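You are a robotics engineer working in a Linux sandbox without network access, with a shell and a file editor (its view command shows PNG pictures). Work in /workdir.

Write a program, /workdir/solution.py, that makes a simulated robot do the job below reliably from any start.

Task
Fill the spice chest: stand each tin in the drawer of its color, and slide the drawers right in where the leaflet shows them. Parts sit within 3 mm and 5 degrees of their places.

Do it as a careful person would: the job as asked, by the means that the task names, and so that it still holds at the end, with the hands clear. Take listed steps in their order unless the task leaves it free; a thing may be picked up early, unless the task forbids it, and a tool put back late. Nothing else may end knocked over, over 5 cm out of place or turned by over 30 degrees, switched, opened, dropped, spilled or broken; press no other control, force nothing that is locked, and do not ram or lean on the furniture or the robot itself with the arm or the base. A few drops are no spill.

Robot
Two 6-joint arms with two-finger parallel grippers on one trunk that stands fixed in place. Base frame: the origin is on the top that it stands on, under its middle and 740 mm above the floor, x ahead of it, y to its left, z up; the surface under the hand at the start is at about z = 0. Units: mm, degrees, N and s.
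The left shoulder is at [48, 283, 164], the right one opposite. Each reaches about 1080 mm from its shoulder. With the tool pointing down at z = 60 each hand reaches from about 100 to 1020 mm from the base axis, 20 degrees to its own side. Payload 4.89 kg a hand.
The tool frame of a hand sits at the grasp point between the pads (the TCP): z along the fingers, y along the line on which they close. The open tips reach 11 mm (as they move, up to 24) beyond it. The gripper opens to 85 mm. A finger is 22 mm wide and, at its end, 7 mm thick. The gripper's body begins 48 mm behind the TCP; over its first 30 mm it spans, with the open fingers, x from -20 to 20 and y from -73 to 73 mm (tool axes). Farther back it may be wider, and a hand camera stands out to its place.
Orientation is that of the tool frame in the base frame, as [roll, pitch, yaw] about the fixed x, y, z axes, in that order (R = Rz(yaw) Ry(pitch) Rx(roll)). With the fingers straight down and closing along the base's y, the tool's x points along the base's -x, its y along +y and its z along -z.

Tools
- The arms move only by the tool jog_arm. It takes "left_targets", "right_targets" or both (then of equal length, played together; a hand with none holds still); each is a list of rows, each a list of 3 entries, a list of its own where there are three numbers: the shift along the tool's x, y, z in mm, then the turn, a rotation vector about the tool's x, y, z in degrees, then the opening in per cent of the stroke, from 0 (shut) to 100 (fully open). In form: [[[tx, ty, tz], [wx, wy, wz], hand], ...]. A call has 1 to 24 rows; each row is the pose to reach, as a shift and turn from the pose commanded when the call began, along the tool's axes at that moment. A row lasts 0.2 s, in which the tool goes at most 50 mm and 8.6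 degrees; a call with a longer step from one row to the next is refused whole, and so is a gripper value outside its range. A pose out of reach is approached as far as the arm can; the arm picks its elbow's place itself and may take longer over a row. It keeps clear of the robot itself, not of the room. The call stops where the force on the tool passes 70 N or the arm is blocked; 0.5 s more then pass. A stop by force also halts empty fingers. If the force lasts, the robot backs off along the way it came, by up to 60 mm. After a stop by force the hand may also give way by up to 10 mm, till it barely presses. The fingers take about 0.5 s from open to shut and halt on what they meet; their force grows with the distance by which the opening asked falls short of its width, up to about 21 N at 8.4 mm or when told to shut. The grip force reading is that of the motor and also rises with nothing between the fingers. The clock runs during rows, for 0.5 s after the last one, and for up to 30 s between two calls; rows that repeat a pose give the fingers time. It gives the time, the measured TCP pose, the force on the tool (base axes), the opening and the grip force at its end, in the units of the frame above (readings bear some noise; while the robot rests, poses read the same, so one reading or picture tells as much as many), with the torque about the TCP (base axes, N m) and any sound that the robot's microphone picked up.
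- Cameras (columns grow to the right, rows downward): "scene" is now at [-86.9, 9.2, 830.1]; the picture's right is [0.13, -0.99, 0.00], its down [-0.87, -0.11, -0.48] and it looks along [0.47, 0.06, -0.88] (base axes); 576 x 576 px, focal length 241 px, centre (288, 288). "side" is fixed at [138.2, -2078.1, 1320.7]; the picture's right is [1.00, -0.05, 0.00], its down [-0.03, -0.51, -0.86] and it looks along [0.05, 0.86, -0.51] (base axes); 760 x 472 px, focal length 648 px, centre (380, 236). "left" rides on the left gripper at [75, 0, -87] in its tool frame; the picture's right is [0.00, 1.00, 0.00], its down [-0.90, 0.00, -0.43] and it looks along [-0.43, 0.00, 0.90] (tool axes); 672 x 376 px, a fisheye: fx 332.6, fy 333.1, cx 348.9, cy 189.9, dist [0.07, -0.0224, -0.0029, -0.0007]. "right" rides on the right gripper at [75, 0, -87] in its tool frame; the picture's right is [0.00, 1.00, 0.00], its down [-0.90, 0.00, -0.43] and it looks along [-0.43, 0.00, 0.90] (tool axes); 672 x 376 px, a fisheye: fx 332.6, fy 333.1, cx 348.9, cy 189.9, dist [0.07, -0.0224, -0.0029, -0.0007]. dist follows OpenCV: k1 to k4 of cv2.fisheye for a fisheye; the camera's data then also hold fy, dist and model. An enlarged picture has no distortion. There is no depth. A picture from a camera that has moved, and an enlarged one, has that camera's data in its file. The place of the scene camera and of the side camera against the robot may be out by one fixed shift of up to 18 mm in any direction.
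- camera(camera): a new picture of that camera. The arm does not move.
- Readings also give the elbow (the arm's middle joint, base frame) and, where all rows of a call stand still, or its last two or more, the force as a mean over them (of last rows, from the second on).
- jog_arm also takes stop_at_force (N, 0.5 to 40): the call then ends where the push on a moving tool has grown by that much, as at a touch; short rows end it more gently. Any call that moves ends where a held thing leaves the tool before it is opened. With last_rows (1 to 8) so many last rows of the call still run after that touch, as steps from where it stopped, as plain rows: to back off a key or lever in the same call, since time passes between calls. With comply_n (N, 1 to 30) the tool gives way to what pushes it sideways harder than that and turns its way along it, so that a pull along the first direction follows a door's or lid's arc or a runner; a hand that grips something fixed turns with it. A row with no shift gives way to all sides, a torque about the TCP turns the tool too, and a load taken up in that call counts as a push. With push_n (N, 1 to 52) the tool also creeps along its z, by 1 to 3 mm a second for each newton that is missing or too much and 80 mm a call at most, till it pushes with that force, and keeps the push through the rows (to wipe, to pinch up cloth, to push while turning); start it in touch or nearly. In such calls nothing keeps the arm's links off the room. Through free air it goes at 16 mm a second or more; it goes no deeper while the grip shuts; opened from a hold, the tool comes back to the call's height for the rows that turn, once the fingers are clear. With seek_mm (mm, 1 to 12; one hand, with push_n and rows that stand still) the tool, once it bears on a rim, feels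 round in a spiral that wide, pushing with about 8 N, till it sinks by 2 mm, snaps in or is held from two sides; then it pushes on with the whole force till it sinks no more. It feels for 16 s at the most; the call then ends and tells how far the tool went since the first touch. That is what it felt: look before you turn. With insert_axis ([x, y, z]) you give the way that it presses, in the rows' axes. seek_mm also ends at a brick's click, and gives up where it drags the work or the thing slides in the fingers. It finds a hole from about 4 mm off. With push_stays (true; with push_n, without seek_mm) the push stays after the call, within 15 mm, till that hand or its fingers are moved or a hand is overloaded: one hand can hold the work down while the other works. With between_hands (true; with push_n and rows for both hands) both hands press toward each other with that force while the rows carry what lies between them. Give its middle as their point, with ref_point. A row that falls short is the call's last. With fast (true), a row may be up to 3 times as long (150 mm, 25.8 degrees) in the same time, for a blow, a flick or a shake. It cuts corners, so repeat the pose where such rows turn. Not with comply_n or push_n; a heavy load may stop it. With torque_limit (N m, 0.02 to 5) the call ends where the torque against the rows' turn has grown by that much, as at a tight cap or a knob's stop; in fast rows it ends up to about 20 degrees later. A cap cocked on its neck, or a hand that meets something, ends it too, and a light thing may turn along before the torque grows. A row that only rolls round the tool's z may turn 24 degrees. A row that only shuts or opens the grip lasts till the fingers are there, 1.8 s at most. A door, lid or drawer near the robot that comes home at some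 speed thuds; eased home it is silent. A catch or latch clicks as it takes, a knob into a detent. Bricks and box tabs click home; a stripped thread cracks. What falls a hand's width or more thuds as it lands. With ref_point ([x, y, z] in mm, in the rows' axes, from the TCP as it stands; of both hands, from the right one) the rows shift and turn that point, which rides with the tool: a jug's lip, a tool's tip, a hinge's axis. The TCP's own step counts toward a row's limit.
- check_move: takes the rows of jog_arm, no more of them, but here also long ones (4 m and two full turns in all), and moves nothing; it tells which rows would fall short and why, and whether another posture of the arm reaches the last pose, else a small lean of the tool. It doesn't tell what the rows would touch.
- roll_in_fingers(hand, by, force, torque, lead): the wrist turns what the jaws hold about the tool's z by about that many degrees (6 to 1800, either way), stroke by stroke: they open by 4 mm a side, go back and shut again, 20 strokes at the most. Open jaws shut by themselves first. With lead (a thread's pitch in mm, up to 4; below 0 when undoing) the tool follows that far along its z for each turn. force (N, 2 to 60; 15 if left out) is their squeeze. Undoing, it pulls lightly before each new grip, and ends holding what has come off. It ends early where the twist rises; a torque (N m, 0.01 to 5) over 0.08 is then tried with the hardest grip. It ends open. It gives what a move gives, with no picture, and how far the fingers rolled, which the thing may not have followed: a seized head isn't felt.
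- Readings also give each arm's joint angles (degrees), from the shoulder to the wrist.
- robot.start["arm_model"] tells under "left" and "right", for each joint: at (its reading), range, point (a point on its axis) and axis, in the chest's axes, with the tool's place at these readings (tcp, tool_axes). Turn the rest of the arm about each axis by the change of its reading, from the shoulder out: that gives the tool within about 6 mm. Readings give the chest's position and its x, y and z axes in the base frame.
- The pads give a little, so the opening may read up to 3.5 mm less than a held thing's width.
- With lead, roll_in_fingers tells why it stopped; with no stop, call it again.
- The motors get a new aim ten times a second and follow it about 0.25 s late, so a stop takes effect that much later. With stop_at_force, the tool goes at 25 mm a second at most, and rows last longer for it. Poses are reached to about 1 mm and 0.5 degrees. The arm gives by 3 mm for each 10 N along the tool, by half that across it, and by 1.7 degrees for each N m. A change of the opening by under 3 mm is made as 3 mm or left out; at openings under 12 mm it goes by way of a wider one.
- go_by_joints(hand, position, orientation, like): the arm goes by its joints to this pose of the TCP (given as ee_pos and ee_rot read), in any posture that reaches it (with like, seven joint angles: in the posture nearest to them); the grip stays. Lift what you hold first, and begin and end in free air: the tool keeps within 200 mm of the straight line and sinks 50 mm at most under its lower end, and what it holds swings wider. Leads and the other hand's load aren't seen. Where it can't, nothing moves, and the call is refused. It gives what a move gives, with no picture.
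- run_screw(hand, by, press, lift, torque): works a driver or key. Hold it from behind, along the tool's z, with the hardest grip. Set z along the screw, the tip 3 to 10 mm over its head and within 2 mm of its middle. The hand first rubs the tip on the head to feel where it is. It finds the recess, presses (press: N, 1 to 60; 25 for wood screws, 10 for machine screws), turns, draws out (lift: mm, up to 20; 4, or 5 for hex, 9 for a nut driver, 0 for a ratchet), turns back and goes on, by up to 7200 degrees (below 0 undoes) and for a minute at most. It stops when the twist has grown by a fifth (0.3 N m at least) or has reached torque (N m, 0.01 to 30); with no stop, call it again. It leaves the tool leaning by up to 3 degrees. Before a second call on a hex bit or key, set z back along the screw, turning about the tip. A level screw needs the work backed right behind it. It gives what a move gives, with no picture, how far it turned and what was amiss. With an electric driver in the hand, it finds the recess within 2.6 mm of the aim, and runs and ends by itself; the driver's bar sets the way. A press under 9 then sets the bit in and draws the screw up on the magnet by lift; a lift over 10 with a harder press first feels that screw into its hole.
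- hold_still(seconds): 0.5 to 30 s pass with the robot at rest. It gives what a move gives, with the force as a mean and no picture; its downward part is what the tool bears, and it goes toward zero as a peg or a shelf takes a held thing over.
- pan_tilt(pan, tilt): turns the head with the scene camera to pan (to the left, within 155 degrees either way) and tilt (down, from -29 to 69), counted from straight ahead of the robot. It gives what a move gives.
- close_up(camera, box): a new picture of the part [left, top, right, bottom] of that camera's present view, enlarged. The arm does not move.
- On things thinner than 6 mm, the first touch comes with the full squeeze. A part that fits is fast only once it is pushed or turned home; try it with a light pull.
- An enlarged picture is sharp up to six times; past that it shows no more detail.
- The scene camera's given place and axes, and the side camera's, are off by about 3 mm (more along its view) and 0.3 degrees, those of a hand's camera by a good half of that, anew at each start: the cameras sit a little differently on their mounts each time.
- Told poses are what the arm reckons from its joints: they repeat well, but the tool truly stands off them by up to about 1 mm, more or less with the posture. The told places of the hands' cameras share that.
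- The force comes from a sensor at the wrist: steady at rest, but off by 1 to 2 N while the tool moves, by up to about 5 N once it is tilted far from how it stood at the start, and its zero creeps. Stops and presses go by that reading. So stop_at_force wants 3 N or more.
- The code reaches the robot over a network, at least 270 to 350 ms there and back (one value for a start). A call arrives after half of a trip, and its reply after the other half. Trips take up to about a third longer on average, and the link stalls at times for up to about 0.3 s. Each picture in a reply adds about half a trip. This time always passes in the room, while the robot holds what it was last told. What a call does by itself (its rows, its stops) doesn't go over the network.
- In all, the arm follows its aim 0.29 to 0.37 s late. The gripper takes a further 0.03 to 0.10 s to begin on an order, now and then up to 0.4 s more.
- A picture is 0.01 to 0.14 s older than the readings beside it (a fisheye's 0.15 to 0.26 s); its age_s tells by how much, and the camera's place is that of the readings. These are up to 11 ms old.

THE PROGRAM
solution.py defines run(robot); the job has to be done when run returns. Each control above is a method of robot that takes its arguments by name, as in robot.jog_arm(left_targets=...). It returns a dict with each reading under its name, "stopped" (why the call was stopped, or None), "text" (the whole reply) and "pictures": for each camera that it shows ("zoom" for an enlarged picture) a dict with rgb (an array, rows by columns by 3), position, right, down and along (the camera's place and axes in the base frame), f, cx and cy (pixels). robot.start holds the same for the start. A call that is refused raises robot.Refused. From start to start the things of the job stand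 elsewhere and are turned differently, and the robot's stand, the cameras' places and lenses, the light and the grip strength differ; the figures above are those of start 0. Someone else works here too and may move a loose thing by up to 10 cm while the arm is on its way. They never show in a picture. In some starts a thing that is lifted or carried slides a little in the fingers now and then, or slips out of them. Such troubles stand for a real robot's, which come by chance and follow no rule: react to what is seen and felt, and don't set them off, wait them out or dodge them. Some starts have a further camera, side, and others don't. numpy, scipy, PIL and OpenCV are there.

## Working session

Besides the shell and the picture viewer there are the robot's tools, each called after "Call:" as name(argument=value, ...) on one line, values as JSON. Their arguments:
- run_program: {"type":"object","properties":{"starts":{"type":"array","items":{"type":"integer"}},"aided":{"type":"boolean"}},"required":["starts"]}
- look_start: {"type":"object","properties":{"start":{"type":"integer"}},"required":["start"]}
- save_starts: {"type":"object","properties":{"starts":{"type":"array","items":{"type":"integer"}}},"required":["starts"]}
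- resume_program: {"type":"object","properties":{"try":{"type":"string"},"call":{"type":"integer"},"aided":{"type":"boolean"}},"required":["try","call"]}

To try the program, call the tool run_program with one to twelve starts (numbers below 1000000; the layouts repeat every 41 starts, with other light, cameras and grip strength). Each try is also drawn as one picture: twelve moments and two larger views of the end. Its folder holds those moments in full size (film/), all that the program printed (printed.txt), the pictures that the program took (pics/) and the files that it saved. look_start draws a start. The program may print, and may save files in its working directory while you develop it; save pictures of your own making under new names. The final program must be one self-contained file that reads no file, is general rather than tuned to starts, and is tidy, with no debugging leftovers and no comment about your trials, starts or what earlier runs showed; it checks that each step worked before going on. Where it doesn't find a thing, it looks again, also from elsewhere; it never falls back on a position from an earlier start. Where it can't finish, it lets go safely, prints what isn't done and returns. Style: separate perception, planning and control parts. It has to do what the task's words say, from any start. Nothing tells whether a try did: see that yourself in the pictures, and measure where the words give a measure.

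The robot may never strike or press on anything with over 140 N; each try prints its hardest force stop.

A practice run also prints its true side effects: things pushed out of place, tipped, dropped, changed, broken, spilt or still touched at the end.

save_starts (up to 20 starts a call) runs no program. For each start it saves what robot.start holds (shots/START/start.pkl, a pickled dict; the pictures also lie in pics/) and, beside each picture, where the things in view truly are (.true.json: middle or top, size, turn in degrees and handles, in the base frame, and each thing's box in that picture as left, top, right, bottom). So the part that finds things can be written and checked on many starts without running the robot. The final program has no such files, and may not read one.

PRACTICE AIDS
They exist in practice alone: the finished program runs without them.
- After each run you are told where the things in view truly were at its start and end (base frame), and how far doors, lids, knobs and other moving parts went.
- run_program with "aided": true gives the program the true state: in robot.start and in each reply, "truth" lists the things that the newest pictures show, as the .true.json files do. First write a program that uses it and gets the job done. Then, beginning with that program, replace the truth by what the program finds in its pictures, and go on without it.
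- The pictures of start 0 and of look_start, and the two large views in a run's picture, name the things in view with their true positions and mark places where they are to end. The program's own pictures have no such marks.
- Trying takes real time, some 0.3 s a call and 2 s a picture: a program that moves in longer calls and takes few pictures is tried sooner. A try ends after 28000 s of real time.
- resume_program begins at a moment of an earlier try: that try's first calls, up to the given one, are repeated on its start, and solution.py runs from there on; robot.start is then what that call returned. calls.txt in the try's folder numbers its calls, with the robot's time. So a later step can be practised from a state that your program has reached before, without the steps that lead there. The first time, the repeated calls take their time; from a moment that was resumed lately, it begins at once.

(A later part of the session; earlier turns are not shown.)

Call:
run_program(starts=[6045,6046,6047,6048,6049,6050,6051,6052,6053,6054,6055,6056])

```text
start 6045: the program ran to its end; ended at 735 s after 349 calls; force stops 0; side effects: none; picture: runs/029_start6045/film.png
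truly, at the start (base frame, mm): red spice drawer middle [148.0, -199.0, 35.0], turned 36.0 degrees; cinnamon tin middle [349.0, 260.0, 36.0], turned -90.0 degrees; yellow spice drawer middle [148.0, 181.0, 29.0], turned 2.0 degrees; ginger tin middle [351.0, -265.0, 36.0], turned -150.0 degrees; blue spice drawer middle [172.0, -368.0, 38.0], turned -179.0 degrees; cloves tin middle [344.0, 164.0, 36.0], turned 176.0 degrees; green spice drawer middle [202.0, -78.0, 43.0], turned -7.0 degrees; nutmeg tin middle [245.0, 259.0, 36.0], turned -64.0 degrees; cream spice drawer middle [166.0, 63.0, 38.0], turned -124.0 degrees; allspice tin middle [389.0, -180.0, 36.0], turned -90.0 degrees; spice chest leaflet middle [625.0, -319.0, 133.0], turned -89.0 degrees; spice chest middle [409.0, 0.0, 107.0], turned -90.0 degrees; birch pastry board middle [349.0, 0.0, 7.0], turned -90.0 degrees
truly, at the end (base frame, mm): red spice drawer middle [391.0, 62.0, 71.0], turned -90.0 degrees; cinnamon tin middle [401.0, 62.0, 68.0], turned -91.0 degrees; yellow spice drawer middle [391.0, -1.0, 71.0], turned -90.0 degrees; ginger tin middle [401.0, -2.0, 68.0], turned -90.0 degrees; blue spice drawer middle [391.0, -64.0, 71.0], turned -90.0 degrees; cloves tin middle [400.0, -64.0, 68.0], turned 90.0 degrees; green spice drawer middle [431.0, 31.0, 134.0], turned -90.0 degrees; nutmeg tin middle [440.0, 31.0, 131.0], turned -91.0 degrees; cream spice drawer middle [431.0, -33.0, 134.0], turned -90.0 degrees; allspice tin middle [441.0, -33.0, 131.0], turned -91.0 degrees; spice chest middle [409.0, 0.0, 107.0], turned -90.0 degrees; birch pastry board middle [349.0, 0.0, 7.0], turned -90.0 degrees
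truly, parts that move: red gift box left inner wall turns from 90 (shut) to 0 (open) degrees: 0 at the start, 0 to 0 on the way, 0 at the end
All five drawers are filled and in.

start 6046: the program ran to its end; ended at 665 s after 313 calls; force stops 0; side effects: none; picture: runs/029_start6046/film.png
truly, at the start (base frame, mm): red spice drawer middle [225.0, -93.0, 43.0], turned -15.0 degrees; cinnamon tin middle [344.0, 412.0, 36.0], turned -4.0 degrees; yellow spice drawer middle [229.0, 288.0, 43.0], turned -117.0 degrees; ginger tin middle [369.0, -160.0, 36.0], turned -90.0 degrees; blue spice drawer middle [260.0, -206.0, 43.0], turned -87.0 degrees; cloves tin middle [416.0, 300.0, 36.0], turned -115.0 degrees; green spice drawer middle [153.0, 86.0, 35.0], turned -103.0 degrees; nutmeg tin middle [246.0, 409.0, 36.0], turned -66.0 degrees; cream spice drawer middle [158.0, 172.0, 36.0], turned -79.0 degrees; allspice tin middle [400.0, -81.0, 36.0], turned -157.0 degrees; spice chest leaflet middle [650.0, -174.0, 133.0], turned -90.0 degrees; spice chest middle [409.0, 100.0, 107.0], turned -90.0 degrees; birch pastry board middle [349.0, 100.0, 7.0], turned -90.0 degrees
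truly, at the end (base frame, mm): red spice drawer middle [391.0, 163.0, 71.0], turned -90.0 degrees; cinnamon tin middle [400.0, 163.0, 68.0], turned -91.0 degrees; yellow spice drawer middle [391.0, 99.0, 71.0], turned -90.0 degrees; ginger tin middle [400.0, 99.0, 68.0], turned -90.0 degrees; blue spice drawer middle [391.0, 36.0, 71.0], turned -90.0 degrees; cloves tin middle [400.0, 35.0, 68.0], turned -90.0 degrees; green spice drawer middle [431.0, 131.0, 134.0], turned -90.0 degrees; nutmeg tin middle [440.0, 130.0, 131.0], turned -91.0 degrees; cream spice drawer middle [431.0, 68.0, 134.0], turned -90.0 degrees; allspice tin middle [440.0, 67.0, 131.0], turned -91.0 degrees; spice chest middle [409.0, 100.0, 107.0], turned -90.0 degrees; birch pastry board middle [349.0, 100.0, 7.0], turned -90.0 degrees
Cream tin: the cream tin slipped out of the fingers.
All five drawers are filled and in.

start 6047: the program ran to its end; ended at 701 s after 332 calls; force stops 0; side effects: none; picture: runs/029_start6047/film.png
truly, at the start (base frame, mm): red spice drawer middle [155.0, -34.0, 34.0], turned 180.0 degrees; cinnamon tin middle [348.0, 432.0, 36.0], turned -45.0 degrees; yellow spice drawer middle [245.0, 340.0, 43.0], turned -90.0 degrees; ginger tin middle [381.0, -128.0, 36.0], turned -46.0 degrees; blue spice drawer middle [248.0, -189.0, 43.0], turned 142.0 degrees; cloves tin middle [346.0, 320.0, 36.0], turned 58.0 degrees; green spice drawer middle [254.0, 55.0, 43.0], turned -149.0 degrees; nutmeg tin middle [228.0, 450.0, 36.0], turned -125.0 degrees; cream spice drawer middle [153.0, 248.0, 29.0], turned -167.0 degrees; allspice tin middle [389.0, -30.0, 36.0], turned -90.0 degrees; spice chest leaflet middle [626.0, -196.0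, 133.0], turned -90.0 degrees; spice chest middle [409.0, 150.0, 107.0], turned -90.0 degrees; birch pastry board middle [349.0, 150.0, 7.0], turned -90.0 degrees
truly, at the end (base frame, mm): red spice drawer middle [391.0, 214.0, 71.0], turned -90.0 degrees; cinnamon tin middle [401.0, 214.0, 68.0], turned -90.0 degrees; yellow spice drawer middle [391.0, 150.0, 71.0], turned -90.0 degrees; ginger tin middle [400.0, 151.0, 68.0], turned -91.0 degrees; blue spice drawer middle [391.0, 87.0, 71.0], turned -90.0 degrees; cloves tin middle [401.0, 87.0, 68.0], turned 91.0 degrees; green spice drawer middle [431.0, 182.0, 134.0], turned -90.0 degrees; nutmeg tin middle [441.0, 182.0, 131.0], turned -90.0 degrees; cream spice drawer middle [431.0, 119.0, 134.0], turned -90.0 degrees; allspice tin middle [441.0, 119.0, 131.0], turned -91.0 degrees; spice chest middle [409.0, 150.0, 107.0], turned -90.0 degrees; birch pastry board middle [349.0, 150.0, 7.0], turned -90.0 degrees
truly, parts that move: red gift box left inner wall turns from 90 (shut) to 0 (open) degrees: 0 at the start, 0 to 0 on the way, 0 at the end
All five drawers are filled and in.

start 6048: the program ran to its end; ended at 766 s after 380 calls; force stops 0; side effects: none; picture: runs/029_start6048/film.png
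truly, at the start (base frame, mm): red spice drawer middle [221.0, -55.0, 43.0], turned -168.0 degrees; cinnamon tin middle [349.0, 360.0, 36.0], turned -90.0 degrees; yellow spice drawer middle [165.0, 327.0, 37.0], turned -26.0 degrees; ginger tin middle [339.0, -159.0, 36.0], turned 152.0 degrees; blue spice drawer middle [157.0, -221.0, 36.0], turned -14.0 degrees; cloves tin middle [337.0, 295.0, 36.0], turned 86.0 degrees; green spice drawer middle [197.0, 54.0, 43.0], turned -71.0 degrees; nutmeg tin middle [195.0, 436.0, 36.0], turned -139.0 degrees; cream spice drawer middle [279.0, 180.0, 43.0], turned -14.0 degrees; allspice tin middle [389.0, -80.0, 36.0], turned -90.0 degrees; spice chest leaflet middle [640.0, -145.0, 133.0], turned -89.0 degrees; spice chest middle [409.0, 100.0, 107.0], turned -90.0 degrees; birch pastry board middle [349.0, 100.0, 7.0], turned -90.0 degrees
truly, at the end (base frame, mm): red spice drawer middle [391.0, 162.0, 71.0], turned -90.0 degrees; cinnamon tin middle [400.0, 163.0, 68.0], turned -91.0 degrees; yellow spice drawer middle [391.0, 100.0, 71.0], turned -90.0 degrees; ginger tin middle [401.0, 101.0, 68.0], turned 89.0 degrees; blue spice drawer middle [391.0, 36.0, 71.0], turned -90.0 degrees; cloves tin middle [400.0, 36.0, 68.0], turned 89.0 degrees; green spice drawer middle [431.0, 131.0, 134.0], turned -90.0 degrees; nutmeg tin middle [440.0, 131.0, 131.0], turned -90.0 degrees; cream spice drawer middle [431.0, 67.0, 134.0], turned -90.0 degrees; allspice tin middle [441.0, 68.0, 131.0], turned -91.0 degrees; spice chest middle [409.0, 100.0, 107.0], turned -90.0 degrees; birch pastry board middle [349.0, 100.0, 7.0], turned -90.0 degrees
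truly, parts that move: red gift box left inner wall turns from 90 (shut) to 0 (open) degrees: 0 at the start, 0 to 0 on the way, 0 at the end
All five drawers are filled and in.

start 6049: the program ran to its end; ended at 846 s after 395 calls; force stops 0; side effects: none; picture: runs/029_start6049/film.png
truly, at the start (base frame, mm): red spice drawer middle [174.0, -132.0, 40.0], turned 136.0 degrees; cinnamon tin middle [349.0, 393.0, 36.0], turned 6.0 degrees; yellow spice drawer middle [148.0, 286.0, 35.0], turned -111.0 degrees; ginger tin middle [386.0, -168.0, 36.0], turned 171.0 degrees; blue spice drawer middle [279.0, -254.0, 43.0], turned -122.0 degrees; cloves tin middle [347.0, 266.0, 36.0], turned -64.0 degrees; green spice drawer middle [231.0, 48.0, 43.0], turned 103.0 degrees; nutmeg tin middle [228.0, 406.0, 36.0], turned -70.0 degrees; cream spice drawer middle [199.0, 146.0, 43.0], turned 79.0 degrees; allspice tin middle [370.0, -105.0, 36.0], turned -91.0 degrees; spice chest middle [409.0, 100.0, 107.0], turned -90.0 degrees; spice chest leaflet middle [646.0, -207.0, 133.0], turned -92.0 degrees; birch pastry board middle [349.0, 100.0, 7.0], turned -90.0 degrees
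truly, at the end (base frame, mm): red spice drawer middle [391.0, 162.0, 71.0], turned -90.0 degrees; cinnamon tin middle [401.0, 163.0, 68.0], turned 90.0 degrees; yellow spice drawer middle [391.0, 99.0, 71.0], turned -90.0 degrees; ginger tin middle [401.0, 99.0, 68.0], turned 90.0 degrees; blue spice drawer middle [391.0, 35.0, 71.0], turned -90.0 degrees; cloves tin middle [401.0, 35.0, 68.0], turned -89.0 degrees; green spice drawer middle [431.0, 131.0, 134.0], turned -90.0 degrees; nutmeg tin middle [441.0, 132.0, 131.0], turned -90.0 degrees; cream spice drawer middle [431.0, 67.0, 134.0], turned -90.0 degrees; allspice tin middle [440.0, 67.0, 131.0], turned 90.0 degrees; spice chest middle [409.0, 100.0, 107.0], turned -90.0 degrees; birch pastry board middle [349.0, 100.0, 7.0], turned -90.0 degrees
truly, parts that move: red gift box left inner wall turns from 90 (shut) to 0 (open) degrees: 0 at the start, 0 to 0 on the way, 0 at the end
Blue tin: the blue tin slipped out of the fingers.
Blue drawer: the blue drawer slipped out of the fingers.
Green tin: the green tin slipped out of the fingers.
All five drawers are filled and in.

start 6050: the program ran to its end; ended at 2 s after 1 calls; force stops 0; side effects: none; picture: runs/029_start6050/film.png
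truly, at the start (base frame, mm): red spice drawer middle [158.0, -8.0, 36.0], turned -153.0 degrees; cinnamon tin middle [370.0, 486.0, 36.0], turned 158.0 degrees; yellow spice drawer middle [237.0, 381.0, 43.0], turned -91.0 degrees; ginger tin middle [332.0, -118.0, 36.0], turned 131.0 degrees; blue spice drawer middle [196.0, -150.0, 43.0], turned -180.0 degrees; cloves tin middle [376.0, 377.0, 36.0], turned 17.0 degrees; green spice drawer middle [143.0, 105.0, 34.0], turned -52.0 degrees; nutmeg tin middle [269.0, 478.0, 36.0], turned 174.0 degrees; cream spice drawer middle [259.0, 263.0, 43.0], turned 80.0 degrees; allspice tin middle [389.0, -30.0, 36.0], turned -90.0 degrees; spice chest middle [409.0, 150.0, 107.0], turned -90.0 degrees; birch pastry board middle [349.0, 150.0, 7.0], turned -90.0 degrees; spice chest leaflet middle [644.0, -149.0, 133.0], turned -88.0 degrees
truly, at the end (base frame, mm): red spice drawer middle [158.0, -8.0, 36.0], turned -153.0 degrees; cinnamon tin middle [370.0, 486.0, 36.0], turned 158.0 degrees; yellow spice drawer middle [237.0, 381.0, 43.0], turned -91.0 degrees; ginger tin middle [332.0, -118.0, 36.0], turned 131.0 degrees; blue spice drawer middle [196.0, -150.0, 43.0], turned -180.0 degrees; cloves tin middle [376.0, 377.0, 36.0], turned 17.0 degrees; green spice drawer middle [143.0, 105.0, 34.0], turned -52.0 degrees; nutmeg tin middle [269.0, 478.0, 36.0], turned 174.0 degrees; cream spice drawer middle [259.0, 263.0, 43.0], turned 80.0 degrees; allspice tin middle [389.0, -30.0, 36.0], turned -90.0 degrees; spice chest middle [409.0, 150.0, 107.0], turned -90.0 degrees; birch pastry board middle [349.0, 150.0, 7.0], turned -90.0 degrees
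Gave up: the arm was stopped on its way: the arm fell short.
Not done: red, yellow, blue, green, cream.

start 6051: the program ran to its end; ended at 677 s after 315 calls; force stops 0; side effects: none; picture: runs/029_start6051/film.png
truly, at the start (base frame, mm): red spice drawer middle [241.0, -88.0, 43.0], turned -120.0 degrees; cinnamon tin middle [309.0, 364.0, 36.0], turned -91.0 degrees; yellow spice drawer middle [246.0, 290.0, 43.0], turned -90.0 degrees; ginger tin middle [346.0, -143.0, 36.0], turned -147.0 degrees; blue spice drawer middle [162.0, -244.0, 38.0], turned -52.0 degrees; cloves tin middle [367.0, 258.0, 36.0], turned 90.0 degrees; green spice drawer middle [264.0, 8.0, 43.0], turned -86.0 degrees; nutmeg tin middle [251.0, 431.0, 36.0], turned 40.0 degrees; cream spice drawer middle [274.0, 140.0, 43.0], turned -161.0 degrees; allspice tin middle [406.0, -58.0, 36.0], turned 34.0 degrees; spice chest leaflet middle [630.0, -239.0, 133.0], turned -90.0 degrees; spice chest middle [409.0, 100.0, 107.0], turned -90.0 degrees; birch pastry board middle [349.0, 100.0, 7.0], turned -90.0 degrees
truly, at the end (base frame, mm): red spice drawer middle [391.0, 163.0, 71.0], turned -90.0 degrees; cinnamon tin middle [401.0, 163.0, 68.0], turned -90.0 degrees; yellow spice drawer middle [391.0, 99.0, 71.0], turned -90.0 degrees; ginger tin middle [400.0, 98.0, 68.0], turned -91.0 degrees; blue spice drawer middle [391.0, 36.0, 71.0], turned -90.0 degrees; cloves tin middle [401.0, 36.0, 68.0], turned 89.0 degrees; green spice drawer middle [431.0, 131.0, 134.0], turned -90.0 degrees; nutmeg tin middle [441.0, 131.0, 131.0], turned 89.0 degrees; cream spice drawer middle [431.0, 67.0, 134.0], turned -90.0 degrees; allspice tin middle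 [441.0, 67.0, 131.0], turned 89.0 degrees; spice chest middle [409.0, 100.0, 107.0], turned -90.0 degrees; birch pastry board middle [349.0, 100.0, 7.0], turned -90.0 degrees
truly, parts that move: red gift box left inner wall turns from 90 (shut) to 0 (open) degrees: 0 at the start, 0 to 0 on the way, 0 at the end
All five drawers are filled and in.

start 6052: the program ran to its end; ended at 888 s after 424 calls; force stops 0; side effects: none; picture: runs/029_start6052/film.png
truly, at the start (base frame, mm): red spice drawer middle [162.0, -127.0, 38.0], turned 110.0 degrees; cinnamon tin middle [330.0, 407.0, 36.0], turned -7.0 degrees; yellow spice drawer middle [257.0, 301.0, 43.0], turned -121.0 degrees; ginger tin middle [383.0, -143.0, 36.0], turned -69.0 degrees; blue spice drawer middle [177.0, -245.0, 40.0], turned -51.0 degrees; cloves tin middle [357.0, 287.0, 36.0], turned 108.0 degrees; green spice drawer middle [260.0, 11.0, 43.0], turned 73.0 degrees; nutmeg tin middle [161.0, 353.0, 22.0], turned 4.0 degrees; cream spice drawer middle [247.0, 179.0, 43.0], turned 15.0 degrees; allspice tin middle [389.0, -80.0, 36.0], turned -90.0 degrees; spice chest leaflet middle [637.0, -170.0, 133.0], turned -94.0 degrees; spice chest middle [409.0, 100.0, 107.0], turned -90.0 degrees
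truly, at the end (base frame, mm): red spice drawer middle [391.0, 162.0, 71.0], turned -90.0 degrees; cinnamon tin middle [399.0, 163.0, 68.0], turned -90.0 degrees; yellow spice drawer middle [391.0, 99.0, 71.0], turned -90.0 degrees; ginger tin middle [402.0, 98.0, 68.0], turned -90.0 degrees; blue spice drawer middle [391.0, 36.0, 71.0], turned -90.0 degrees; cloves tin middle [400.0, 36.0, 68.0], turned 90.0 degrees; green spice drawer middle [431.0, 131.0, 134.0], turned -90.0 degrees; nutmeg tin middle [440.0, 131.0, 131.0], turned 90.0 degrees; cream spice drawer middle [431.0, 68.0, 134.0], turned -90.0 degrees; allspice tin middle [440.0, 68.0, 131.0], turned -91.0 degrees; spice chest middle [409.0, 100.0, 107.0], turned -90.0 degrees; birch pastry board middle [349.0, 100.0, 7.0], turned -90.0 degrees
truly, parts that move: red gift box left inner wall turns from 90 (shut) to 0 (open) degrees: 0 at the start, 0 to 0 on the way, 0 at the end
Yellow tin: the yellow tin did not come down as far as it should.
Blue drawer: the blue drawer slipped out of the fingers.
Green tin: the green tin cannot go where it was meant to.
All five drawers are filled and in.

start 6053: the program ran to its end; ended at 727 s after 326 calls; force stops 0; side effects: none; picture: runs/029_start6053/film.png
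truly, at the start (base frame, mm): red spice drawer middle [246.0, -90.0, 43.0], turned -90.0 degrees; cinnamon tin middle [339.0, 379.0, 36.0], turned 29.0 degrees; yellow spice drawer middle [273.0, 274.0, 43.0], turned 92.0 degrees; ginger tin middle [405.0, -149.0, 36.0], turned -57.0 degrees; blue spice drawer middle [209.0, -282.0, 43.0], turned 145.0 degrees; cloves tin middle [379.0, 280.0, 36.0], turned -90.0 degrees; green spice drawer middle [157.0, 29.0, 29.0], turned -172.0 degrees; nutmeg tin middle [247.0, 410.0, 36.0], turned 119.0 degrees; cream spice drawer middle [190.0, 162.0, 43.0], turned 60.0 degrees; allspice tin middle [416.0, -70.0, 36.0], turned -30.0 degrees; spice chest leaflet middle [629.0, -143.0, 133.0], turned -88.0 degrees; spice chest middle [409.0, 100.0, 107.0], turned -90.0 degrees; birch pastry board middle [349.0, 100.0, 7.0], turned -90.0 degrees
truly, at the end (base frame, mm): red spice drawer middle [391.0, 162.0, 71.0], turned -90.0 degrees; cinnamon tin middle [401.0, 162.0, 68.0], turned 89.0 degrees; yellow spice drawer middle [391.0, 99.0, 71.0], turned -90.0 degrees; ginger tin middle [400.0, 99.0, 68.0], turned 90.0 degrees; blue spice drawer middle [391.0, 35.0, 71.0], turned -90.0 degrees; cloves tin middle [402.0, 35.0, 68.0], turned -90.0 degrees; green spice drawer middle [431.0, 131.0, 134.0], turned -90.0 degrees; nutmeg tin middle [440.0, 130.0, 131.0], turned -90.0 degrees; cream spice drawer middle [431.0, 68.0, 134.0], turned -90.0 degrees; allspice tin middle [440.0, 68.0, 131.0], turned -91.0 degrees; spice chest middle [410.0, 100.0, 107.0], turned -90.0 degrees; birch pastry board middle [349.0, 100.0, 7.0], turned -90.0 degrees
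truly, parts that move: red gift box left inner wall turns from 90 (shut) to 0 (open) degrees: 0 at the start, 0 to 0 on the way, 0 at the end
Blue drawer: the blue drawer slipped out of the fingers.
All five drawers are filled and in.

start 6054: the program ran to its end; ended at 740 s after 349 calls; force stops 0; side effects: none; picture: runs/029_start6054/film.png
truly, at the start (base frame, mm): red spice drawer middle [147.0, -185.0, 29.0], turned 13.0 degrees; cinnamon tin middle [366.0, 283.0, 36.0], turned -4.0 degrees; yellow spice drawer middle [143.0, 182.0, 29.0], turned 80.0 degrees; ginger tin middle [369.0, -260.0, 36.0], turned -90.0 degrees; blue spice drawer middle [174.0, -323.0, 39.0], turned -74.0 degrees; cloves tin middle [349.0, 187.0, 36.0], turned -80.0 degrees; green spice drawer middle [145.0, -20.0, 29.0], turned 103.0 degrees; nutmeg tin middle [197.0, 310.0, 36.0], turned 101.0 degrees; cream spice drawer middle [265.0, 96.0, 43.0], turned 5.0 degrees; allspice tin middle [385.0, -167.0, 36.0], turned -2.0 degrees; spice chest leaflet middle [624.0, -325.0, 133.0], turned -91.0 degrees; spice chest middle [409.0, 0.0, 107.0], turned -90.0 degrees; birch pastry board middle [349.0, 0.0, 7.0], turned -90.0 degrees
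truly, at the end (base frame, mm): red spice drawer middle [391.0, 62.0, 71.0], turned -90.0 degrees; cinnamon tin middle [400.0, 62.0, 68.0], turned -90.0 degrees; yellow spice drawer middle [391.0, -1.0, 71.0], turned -90.0 degrees; ginger tin middle [400.0, -1.0, 68.0], turned 89.0 degrees; blue spice drawer middle [391.0, -64.0, 71.0], turned -90.0 degrees; cloves tin middle [400.0, -65.0, 68.0], turned -90.0 degrees; green spice drawer middle [431.0, 31.0, 134.0], turned -90.0 degrees; nutmeg tin middle [440.0, 31.0, 131.0], turned -90.0 degrees; cream spice drawer middle [431.0, -33.0, 134.0], turned -90.0 degrees; allspice tin middle [441.0, -33.0, 131.0], turned -91.0 degrees; spice chest middle [409.0, 0.0, 107.0], turned -90.0 degrees; birch pastry board middle [349.0, 0.0, 7.0], turned -90.0 degrees
truly, parts that move: red gift box left inner wall turns from 90 (shut) to 0 (open) degrees: 0 at the start, 0 to 0 on the way, 0 at the end
All five drawers are filled and in.

start 6055: the program ran to its end; ended at 1006 s after 455 calls; force stops 0; side effects: none; picture: runs/029_start6055/film.png
truly, at the start (base frame, mm): red spice drawer middle [173.0, -121.0, 43.0], turned 10.0 degrees; cinnamon tin middle [307.0, 396.0, 36.0], turned -172.0 degrees; yellow spice drawer middle [146.0, 287.0, 43.0], turned -155.0 degrees; ginger tin middle [306.0, -149.0, 36.0], turned 138.0 degrees; blue spice drawer middle [217.0, -251.0, 43.0], turned -59.0 degrees; cloves tin middle [329.0, 280.0, 36.0], turned -90.0 degrees; green spice drawer middle [139.0, -6.0, 43.0], turned 111.0 degrees; nutmeg tin middle [224.0, 396.0, 36.0], turned 131.0 degrees; cream spice drawer middle [219.0, 141.0, 43.0], turned 9.0 degrees; allspice tin middle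 [339.0, -80.0, 36.0], turned -90.0 degrees; spice chest leaflet middle [587.0, -226.0, 133.0], turned -86.0 degrees; spice chest middle [359.0, 100.0, 107.0], turned -90.0 degrees; birch pastry board middle [299.0, 100.0, 7.0], turned -90.0 degrees
truly, at the end (base frame, mm): red spice drawer middle [341.0, 162.0, 71.0], turned -90.0 degrees; cinnamon tin middle [350.0, 163.0, 68.0], turned 90.0 degrees; yellow spice drawer middle [341.0, 99.0, 71.0], turned -90.0 degrees; ginger tin middle [351.0, 98.0, 68.0], turned -90.0 degrees; blue spice drawer middle [341.0, 35.0, 71.0], turned -90.0 degrees; cloves tin middle [349.0, 36.0, 68.0], turned -90.0 degrees; green spice drawer middle [381.0, 131.0, 134.0], turned -90.0 degrees; nutmeg tin middle [390.0, 130.0, 131.0], turned 90.0 degrees; cream spice drawer middle [381.0, 67.0, 134.0], turned -90.0 degrees; allspice tin middle [391.0, 68.0, 131.0], turned -90.0 degrees; spice chest middle [359.0, 100.0, 107.0], turned -90.0 degrees; birch pastry board middle [299.0, 100.0, 7.0], turned -90.0 degrees
truly, parts that move: red gift box left inner wall turns from 90 (shut) to 0 (open) degrees: 0 at the start, 0 to 0 on the way, 0 at the end
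Cream drawer: the cream drawer slipped out of the fingers.
Green tin: the green tin slipped out of the fingers.
Green tin: the fingers did not close on the green tin as they should.
Green tin: the green tin cannot go where it was meant to.
All five drawers are filled and in.

start 6056: the program ran to its end; ended at 837 s after 389 calls; force stops 0; side effects: none; picture: runs/029_start6056/film.png
truly, at the start (base frame, mm): red spice drawer middle [154.0, -90.0, 36.0], turned -35.0 degrees; cinnamon tin middle [359.0, 377.0, 36.0], turned 156.0 degrees; yellow spice drawer middle [242.0, 298.0, 43.0], turned 127.0 degrees; ginger tin middle [401.0, -154.0, 36.0], turned -58.0 degrees; blue spice drawer middle [174.0, -211.0, 39.0], turned -74.0 degrees; cloves tin middle [344.0, 262.0, 36.0], turned -155.0 degrees; green spice drawer middle [264.0, 54.0, 43.0], turned -33.0 degrees; nutmeg tin middle [201.0, 413.0, 36.0], turned -109.0 degrees; cream spice drawer middle [164.0, 186.0, 37.0], turned 164.0 degrees; allspice tin middle [389.0, -80.0, 36.0], turned -90.0 degrees; spice chest leaflet middle [638.0, -217.0, 133.0], turned -86.0 degrees; spice chest middle [409.0, 100.0, 107.0], turned -90.0 degrees; birch pastry board middle [349.0, 100.0, 7.0], turned -90.0 degrees
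truly, at the end (base frame, mm): red spice drawer middle [391.0, 163.0, 71.0], turned -90.0 degrees; cinnamon tin middle [400.0, 162.0, 68.0], turned 89.0 degrees; yellow spice drawer middle [391.0, 99.0, 71.0], turned -90.0 degrees; ginger tin middle [399.0, 99.0, 68.0], turned 90.0 degrees; blue spice drawer middle [391.0, 36.0, 71.0], turned -90.0 degrees; cloves tin middle [400.0, 36.0, 68.0], turned -91.0 degrees; green spice drawer middle [431.0, 131.0, 134.0], turned -90.0 degrees; nutmeg tin middle [441.0, 131.0, 131.0], turned -90.0 degrees; cream spice drawer middle [431.0, 68.0, 134.0], turned -90.0 degrees; allspice tin middle [440.0, 67.0, 131.0], turned -90.0 degrees; spice chest middle [409.0, 100.0, 107.0], turned -90.0 degrees; birch pastry board middle [349.0, 100.0, 7.0], turned -90.0 degrees
Green drawer: the green drawer slipped out of the fingers.
All five drawers are filled and in.
```

```bash
cd /workdir; cat runs/029_start6050/calls.txt | cut -c1-2500; ls runs/029_start6050/pics; wc -l src/*.py; cat build.sh
```

```text
1 2.1 s jog_arm
000_left.json
000_left.png
000_right.json
000_right.png
000_scene.json
000_scene.png
000_side.json
000_side.png
    17 src/00_head.py
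   145 src/10_geometry.py
   233 src/20_models.py
   346 src/30_views.py
   563 src/35_finding.py
   170 src/40_routes.py
   441 src/50_moves.py
    87 src/60_control.py
   421 src/70_job.py
  2423 total
#!/bin/bash
cd /workdir; cat src/*.py > solution.py
[ "$1" = final ] || cat dev/hook.py >> solution.py
python3 -c "import ast;ast.parse(open('solution.py').read())" && wc -l solution.py
```

View /workdir/runs/029_start6050/film.png

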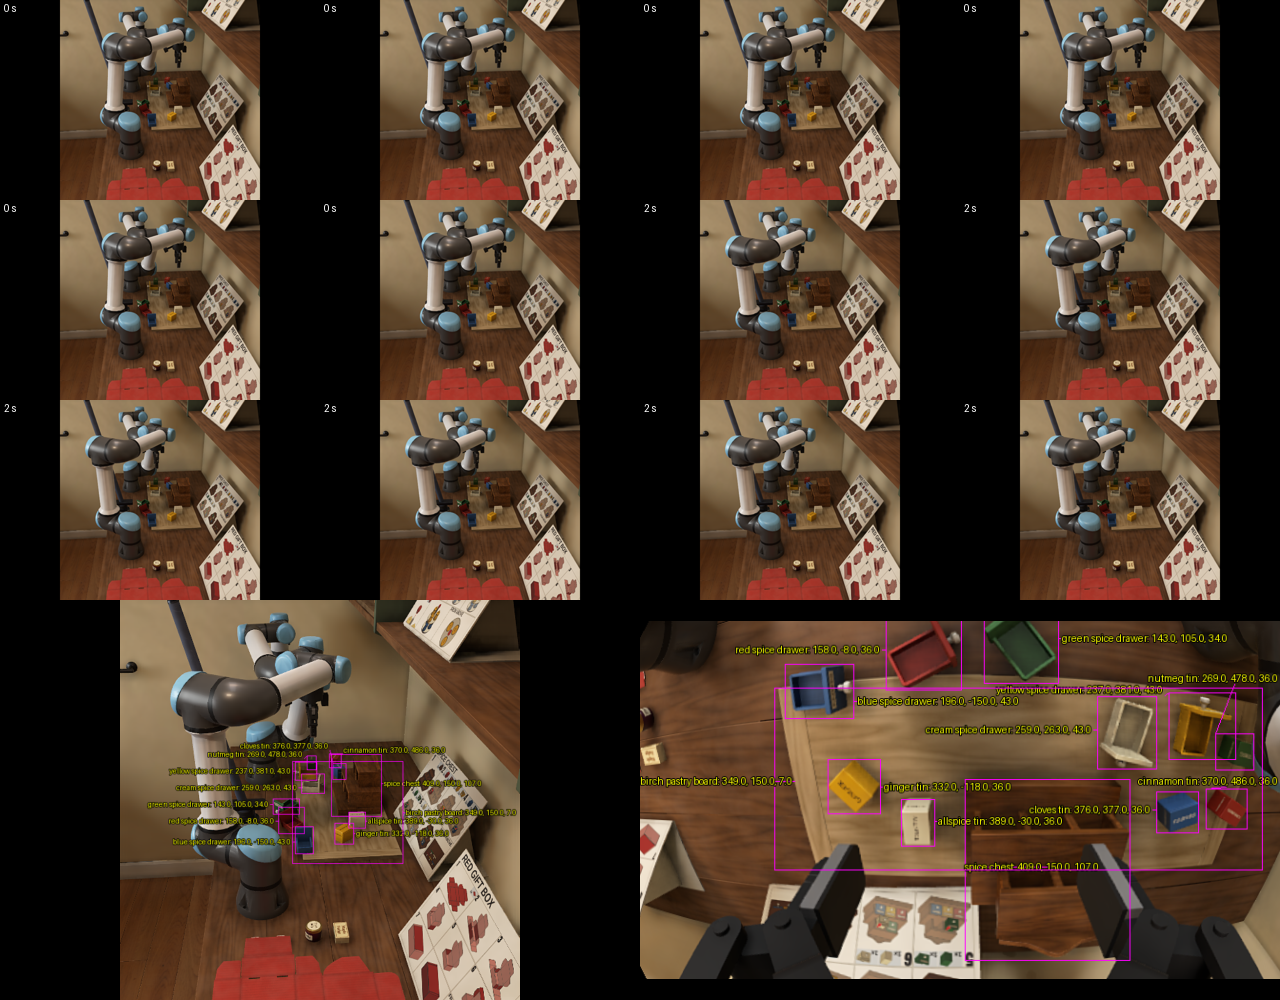

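Call:
save_starts(starts=[6050])

```text
shots/6050: start.pkl, pics/000_scene.true.json, pics/000_right.true.json, pics/000_left.true.json, pics/000_side.true.json
```

```bash
cd /workdir; cat src/40_routes.py src/60_control.py
```

```text
# ======================================================================================
# Planning: free room and routes
# ======================================================================================

# The gaps that an arm keeps: to the room, to the rest of the robot, to things that it passes,
# with its upper arm to the mast, and with its forearm and wrist to any thing.
ROOM_MARGIN, ROBOT_MARGIN, TRANSIT_MARGIN, MAST_MARGIN, WRIST_MARGIN = 12.0, 26.0, 10.0, 42.0, 35.0


def surroundings(origin, left_wall=648.0):
    """Room that the arms keep out of, laid out from the middle of the board: the shelf overhead
    with its brackets, the wall on the left, the leaflet behind and the next job on the right."""
    overhead = [(x, 900, -2000, 2000, z, 1500) for x, z in ((22, 675), (72, 633), (132, 590), (202, 500))]
    spans = overhead + [(-2000, 900, left_wall, 2000, 0, 1500), (178, 900, -2000, 2000, 0, 100),
                        (222, 900, -2000, 2000, 0, 280), (-318, 900, -2000, -590, 0, 72)]
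    return Boxes.spanning(spans).at(frame(pos=origin))


def unseen_surroundings(left_arm):
    """The same at its tightest, for as long as the board is not found. Where the left arm is, is free."""
    extent = (left_arm[:, 1] + left_arm[:, 3]).max()
    return surroundings((298, 0, 0), max(648.0, extent + ROOM_MARGIN + TRANSIT_MARGIN))


UNSEEN_WORK = Boxes.spanning([(90, 600, -330, 330, 0, 88), (270, 600, -330, 330, 0, 215)])


class FreeRoom:
    """Tells how much room one arm has among things and furniture, with the other arm standing still.

    `spare` is kept from the ends of the joints' ranges; below 0 it eases the gaps of paths too.
    """

    def __init__(self, arm, things, furniture, other_arm, spare=0.0):
        self.arm, self.things, self.spare = arm, things, spare
        self.fixed = Boxes.joined([furniture.grown(ROOM_MARGIN), MAST_FOOT.grown(6)])
        self.robot = np.concatenate([other_arm, MAST - (0, 0, 0, ROBOT_MARGIN - ROOM_MARGIN)])

    def gaps(self, poses, opening, load=None):
        """Over the poses, the least gap to the things and the least to spare toward all else.

        Both are minus infinity if a pose is out of reach. `load` holds balls for what the hand
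        carries, in the tool frame.
        """
        poses = np.reshape(poses, (-1, 4, 4))
        if not self.arm.reaches(poses, self.spare).all():
            return np.full(2, -np.inf)
        return np.min([(30.0, 30.0)] + [self._gaps(poses[i:i + 6], opening, load)
                                        for i in range(0, len(poses), 6)], 0)

    def clearance(self, poses, opening, load=None):
        return self.gaps(poses, opening, load).min()

    def _gaps(self, poses, opening, load):
        hand = balls_at(poses, hand_balls(round(opening)))
        upper, fore, wrist = self.arm.links(poses)
        own = np.concatenate([upper, fore[:, :-3], np.tile(self.arm.column, (len(poses), 1, 1))], 1)
        gaps = [(np.inf, self._between(np.concatenate([hand, wrist[:, -2:]], 1), own) - ROBOT_MARGIN),
                (np.inf, self._between(upper, MAST[None]) - MAST_MARGIN)]
        for part, margin in ((hand, 0), (upper, 0), (fore, WRIST_MARGIN), (wrist, WRIST_MARGIN)):
            things, fixed, robot = self._round(part.reshape(-1, 4))
            gaps.append((things - margin, min(fixed, robot - ROBOT_MARGIN)))
        if load is not None:
            load = balls_at(poses, load)
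            things, fixed, robot = self._round(load.reshape(-1, 4))
            gaps.append((min(things, robot + 4, self._between(load, own) + 4), fixed))
        return np.min(gaps, 0)

    def _round(self, balls):
        """The gaps from these balls to the things or the top, to the furniture, and to the robot."""
        centres, radii = balls[:, :3], balls[:, 3]
        middle = centres.mean(0)
        extent = (np.linalg.norm(centres - middle, axis=1) + radii).max() + 30 + WRIST_MARGIN
        things, fixed = (boxes.where(boxes.distances(middle[None])[0] < extent).distance(centres)
                         for boxes in (self.things, self.fixed))
        robot = self.robot[np.linalg.norm(self.robot[:, :3] - middle, axis=1) - self.robot[:, 3] < extent]
        return ((np.minimum(things, centres[:, 2]) - radii).min(), (fixed - radii).min(),
                self._between(balls[None], robot[None]))

    @staticmethod
    def _between(a, b):
        if not b.size:
            return np.inf
        p, q = a[..., :3], b[..., :3]
        squared = dot(p, p)[:, :, None] + dot(q, q)[:, None] - 2 * p @ q.transpose(0, 2, 1)
        return (np.sqrt(np.maximum(squared, 0)) - a[:, :, None, 3] - b[:, None, :, 3]).min()

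    def allows(self, path, opening, load=None):
        """Whether a path of straight legs is free, and does not wind the wrist past its end.

        The path may begin and end in a tight place, but must not be tighter on the way.
        """
        poses = np.concatenate([leg.sampled(8, 4) for leg in path])
        if (not self.arm.reaches(poses, self.spare).all()
                or np.abs(np.diff(self.arm.joints(poses), axis=0)).max() > 40):
            return False
        ends, wanted = poses[[0, -1]], np.array([TRANSIT_MARGIN, 3.0]) + min(self.spare, 0)
        at_ends = np.minimum(self.gaps(ends, opening, load) - 1, wanted)
        midway = np.linalg.norm(poses[:, None, :3, 3] - ends[:, :3, 3], axis=2).min(1) > 35
        return all(np.all(self.gaps(some, opening, load) >= least) for some, least in (
            (poses[::6], at_ends), (poses[midway], (wanted[0], at_ends[1])), (poses[~midway], at_ends)))

    def route(self, start, goal, opening, load=None):
        """A short, low and free path between two poses, or None."""
        if self.clearance(goal, opening, load) < 0:
            return None
        joints = self.arm.joints([start, goal])
        spin = self.arm.side * (np.diff(joints[:, 5]) - np.diff(joints[:, 0]))[0]
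        detours = self._detours(start[:3, 3], goal[:3, 3])
        paths = (Leg.through(start, goal, corners, spin) for corners in detours)
        return next((path for path in paths if self.allows(path, opening, load)), None)

    def _detours(self, a, b):
        """Candidate corner lists from a to b, the cheapest first."""
        side, options = self.arm.side, []
        for level in (0, 130, 165, 200, 250, 310, 380):
            if 0 < level <= min(a[2], b[2]):
                continue
            over_a, over_b = np.maximum(a, (-1e9, -1e9, level)), np.maximum(b, (-1e9, -1e9, level))
            y, z = (over_a + over_b)[1:] / 2
            vias = [[], [(230, y, z)], [(200, a[1], over_a[2]), (200, b[1], over_b[2])],
                    [(310, a[1], min(over_a[2], 320)), (310, b[1], min(over_b[2], 320))],
                    [(230, 120 * side, min(z, 360))], [(330, y, min(z, 300))],
                    [(150, 60 * side, 380)], [(120, 50 * side, 460)], [(300, 250 * side, min(z, 330))]]
            for via in vias:
                corners = np.array([a, over_a, *via, over_b, b], float)
                length = np.linalg.norm(np.diff(corners, axis=0), axis=1).sum()
                options.append((length + 1.5 * max(level, min(a[2], b[2])) + 25 * len(via), corners))
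        return [corners for _, corners in sorted(options, key=lambda option: option[0])]


class Leg:
    """A straight move. The tool spins about the vertical by about `spin` and leans as needed."""

    def __init__(self, start, end, spin=0.0):
        self.start, self.end = start, end
        quaternion = Rotation.from_matrix(end[:3, :3] @ start[:3, :3].T).as_quat()
        twist = 2 * np.degrees(np.arctan2(quaternion[2], quaternion[3]))
        self.spin = twist + 360 * np.round((spin - twist) / 360)
        self.lean = turn_vector(turn(-self.spin * Z) @ end[:3, :3] @ start[:3, :3].T)
        self.length = np.linalg.norm(end[:3, 3] - start[:3, 3])
        self.angle = np.hypot(self.spin, np.linalg.norm(self.lean))

    def at(self, shares):
        shares = np.reshape(shares, (-1, 1))
        poses = np.tile(self.start, (len(shares), 1, 1))
        poses[:, :3, :3] = turn(shares * self.spin * Z) @ turn(shares * self.lean) @ self.start[:3, :3]
        poses[:, :3, 3] += shares * (self.end[:3, 3] - self.start[:3, 3])
        return poses

    def sampled(self, step, angle_step):
        count = int(max(self.length / step, self.angle / angle_step)) + 2
        return self.at(np.linspace(0, 1, count))

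    @classmethod
    def through(cls, start, goal, corners, spin):
        """Legs through the corners; the first and the last one, up and down, do not turn."""
        whole = cls(start, goal, spin)
        lengths = np.linalg.norm(np.diff(corners[1:-1], axis=0), axis=1) + 1e-6
        shares = np.concatenate([[0, 0], np.cumsum(lengths) / lengths.sum(), [1]])
        poses = whole.at(shares)
        poses[:, :3, 3] = corners
        legs = [cls(a, b, share * whole.spin) for a, b, share in zip(poses, poses[1:], np.diff(shares))]
        return [leg for leg in legs if leg.length > 0.5 or leg.angle > 0.5] or [whole]

    @classmethod
    def chain(cls, *poses):
        return [cls(a, b) for a, b in zip(poses, poses[1:])]


# ======================================================================================
# Control
# ======================================================================================

class Trouble(Exception):
    """A step did not go as planned."""


class Driver:
    """Moves the arms, works the grippers and takes the pictures.

    Once an arm has knocked against something, all moves are slow and end at a light touch.
    """

    MAX_ROWS, TURN_STEP, LIGHT_TOUCH = 24, 7.6, 12.0

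    def __init__(self, robot):
        self.robot, self.reading = robot, robot.start
        self.asked = {hand: self.opening(hand) for hand in ARMS}
        self.knocks = 0

    def pose(self, hand):
        rot = Rotation.from_euler("xyz", self.reading[f"{hand}_ee_rot"], degrees=True).as_matrix()
        return frame(rot, self.reading[f"{hand}_ee_pos"])

    def opening(self, hand):
        return float(np.clip(self.reading[f"{hand}_gripper_width"], 0, FULL_OPENING))

    def force(self, hand):
        return np.array(self.reading[f"{hand}_ft_force"])

    def balls(self, hand):
        return ARMS[hand].balls(self.pose(hand), self.opening(hand))

    def _jog(self, hand, poses, **guards):
        """Plays up to 24 poses and tells why the call was stopped, if it was."""
        back, percent = inverse(self.pose(hand)), 100 * self.asked[hand] / FULL_OPENING
        rows = [[step[:3, 3].tolist(), turn_vector(step[:3, :3]).tolist(), float(percent)]
                for step in back @ np.asarray(poses)]
        try:
            self.reading = self.robot.jog_arm(**{f"{hand}_targets": rows}, **guards)
        except self.robot.Refused as refusal:
            return f"the call was refused ({refusal})"
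        return self.reading["stopped"]

    def _rows(self, leg, step):
        """Poses for the rows of one leg, easing in and out."""
        need = max(leg.length / step, leg.angle / self.TURN_STEP, 0.01)
        for count in itertools.count(1):
            from_end = np.minimum(np.arange(count), np.arange(count)[::-1])
            speed = np.minimum(1, 0.35 + 0.4 * from_end)
            if speed.sum() >= need:
                return list(leg.at(np.cumsum(speed) / speed.sum()))

    def follow(self, hand, path, step=44.0, **guards):
        """Goes along the legs with `step` mm a row; tells why it stopped short, if it did."""
        if self.knocks:
            guards.setdefault("stop_at_force", self.LIGHT_TOUCH)
        calls = [[]]
        for leg in path:
            rows = self._rows(leg, step)
            if calls[-1] and len(calls[-1]) + len(rows) > self.MAX_ROWS:
                calls.append([])
            for row in rows:
                if len(calls[-1]) == self.MAX_ROWS:
                    calls.append([])
                calls[-1].append(row)
        for rows in calls:
            stopped = self._jog(hand, rows, **guards)
            distance, angle = apart(self.pose(hand), rows[-1])
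            if stopped or distance > 6 or angle > 3:
                return stopped or "the arm fell short"
        return None

    def move(self, hand, goal, step=44.0, **guards):
        return self.follow(hand, [Leg(self.pose(hand), goal)], step, **guards)

    def set_opening(self, hand, opening):
        opening = float(np.clip(opening, 0, FULL_OPENING))
        if opening != self.asked[hand]:
            self.asked[hand] = opening
            self._jog(hand, [self.pose(hand)] * 2)

    def close_up(self, hand, box):
        return self.robot.close_up(camera=hand, box=[int(v) for v in box])["pictures"]["zoom"]
```

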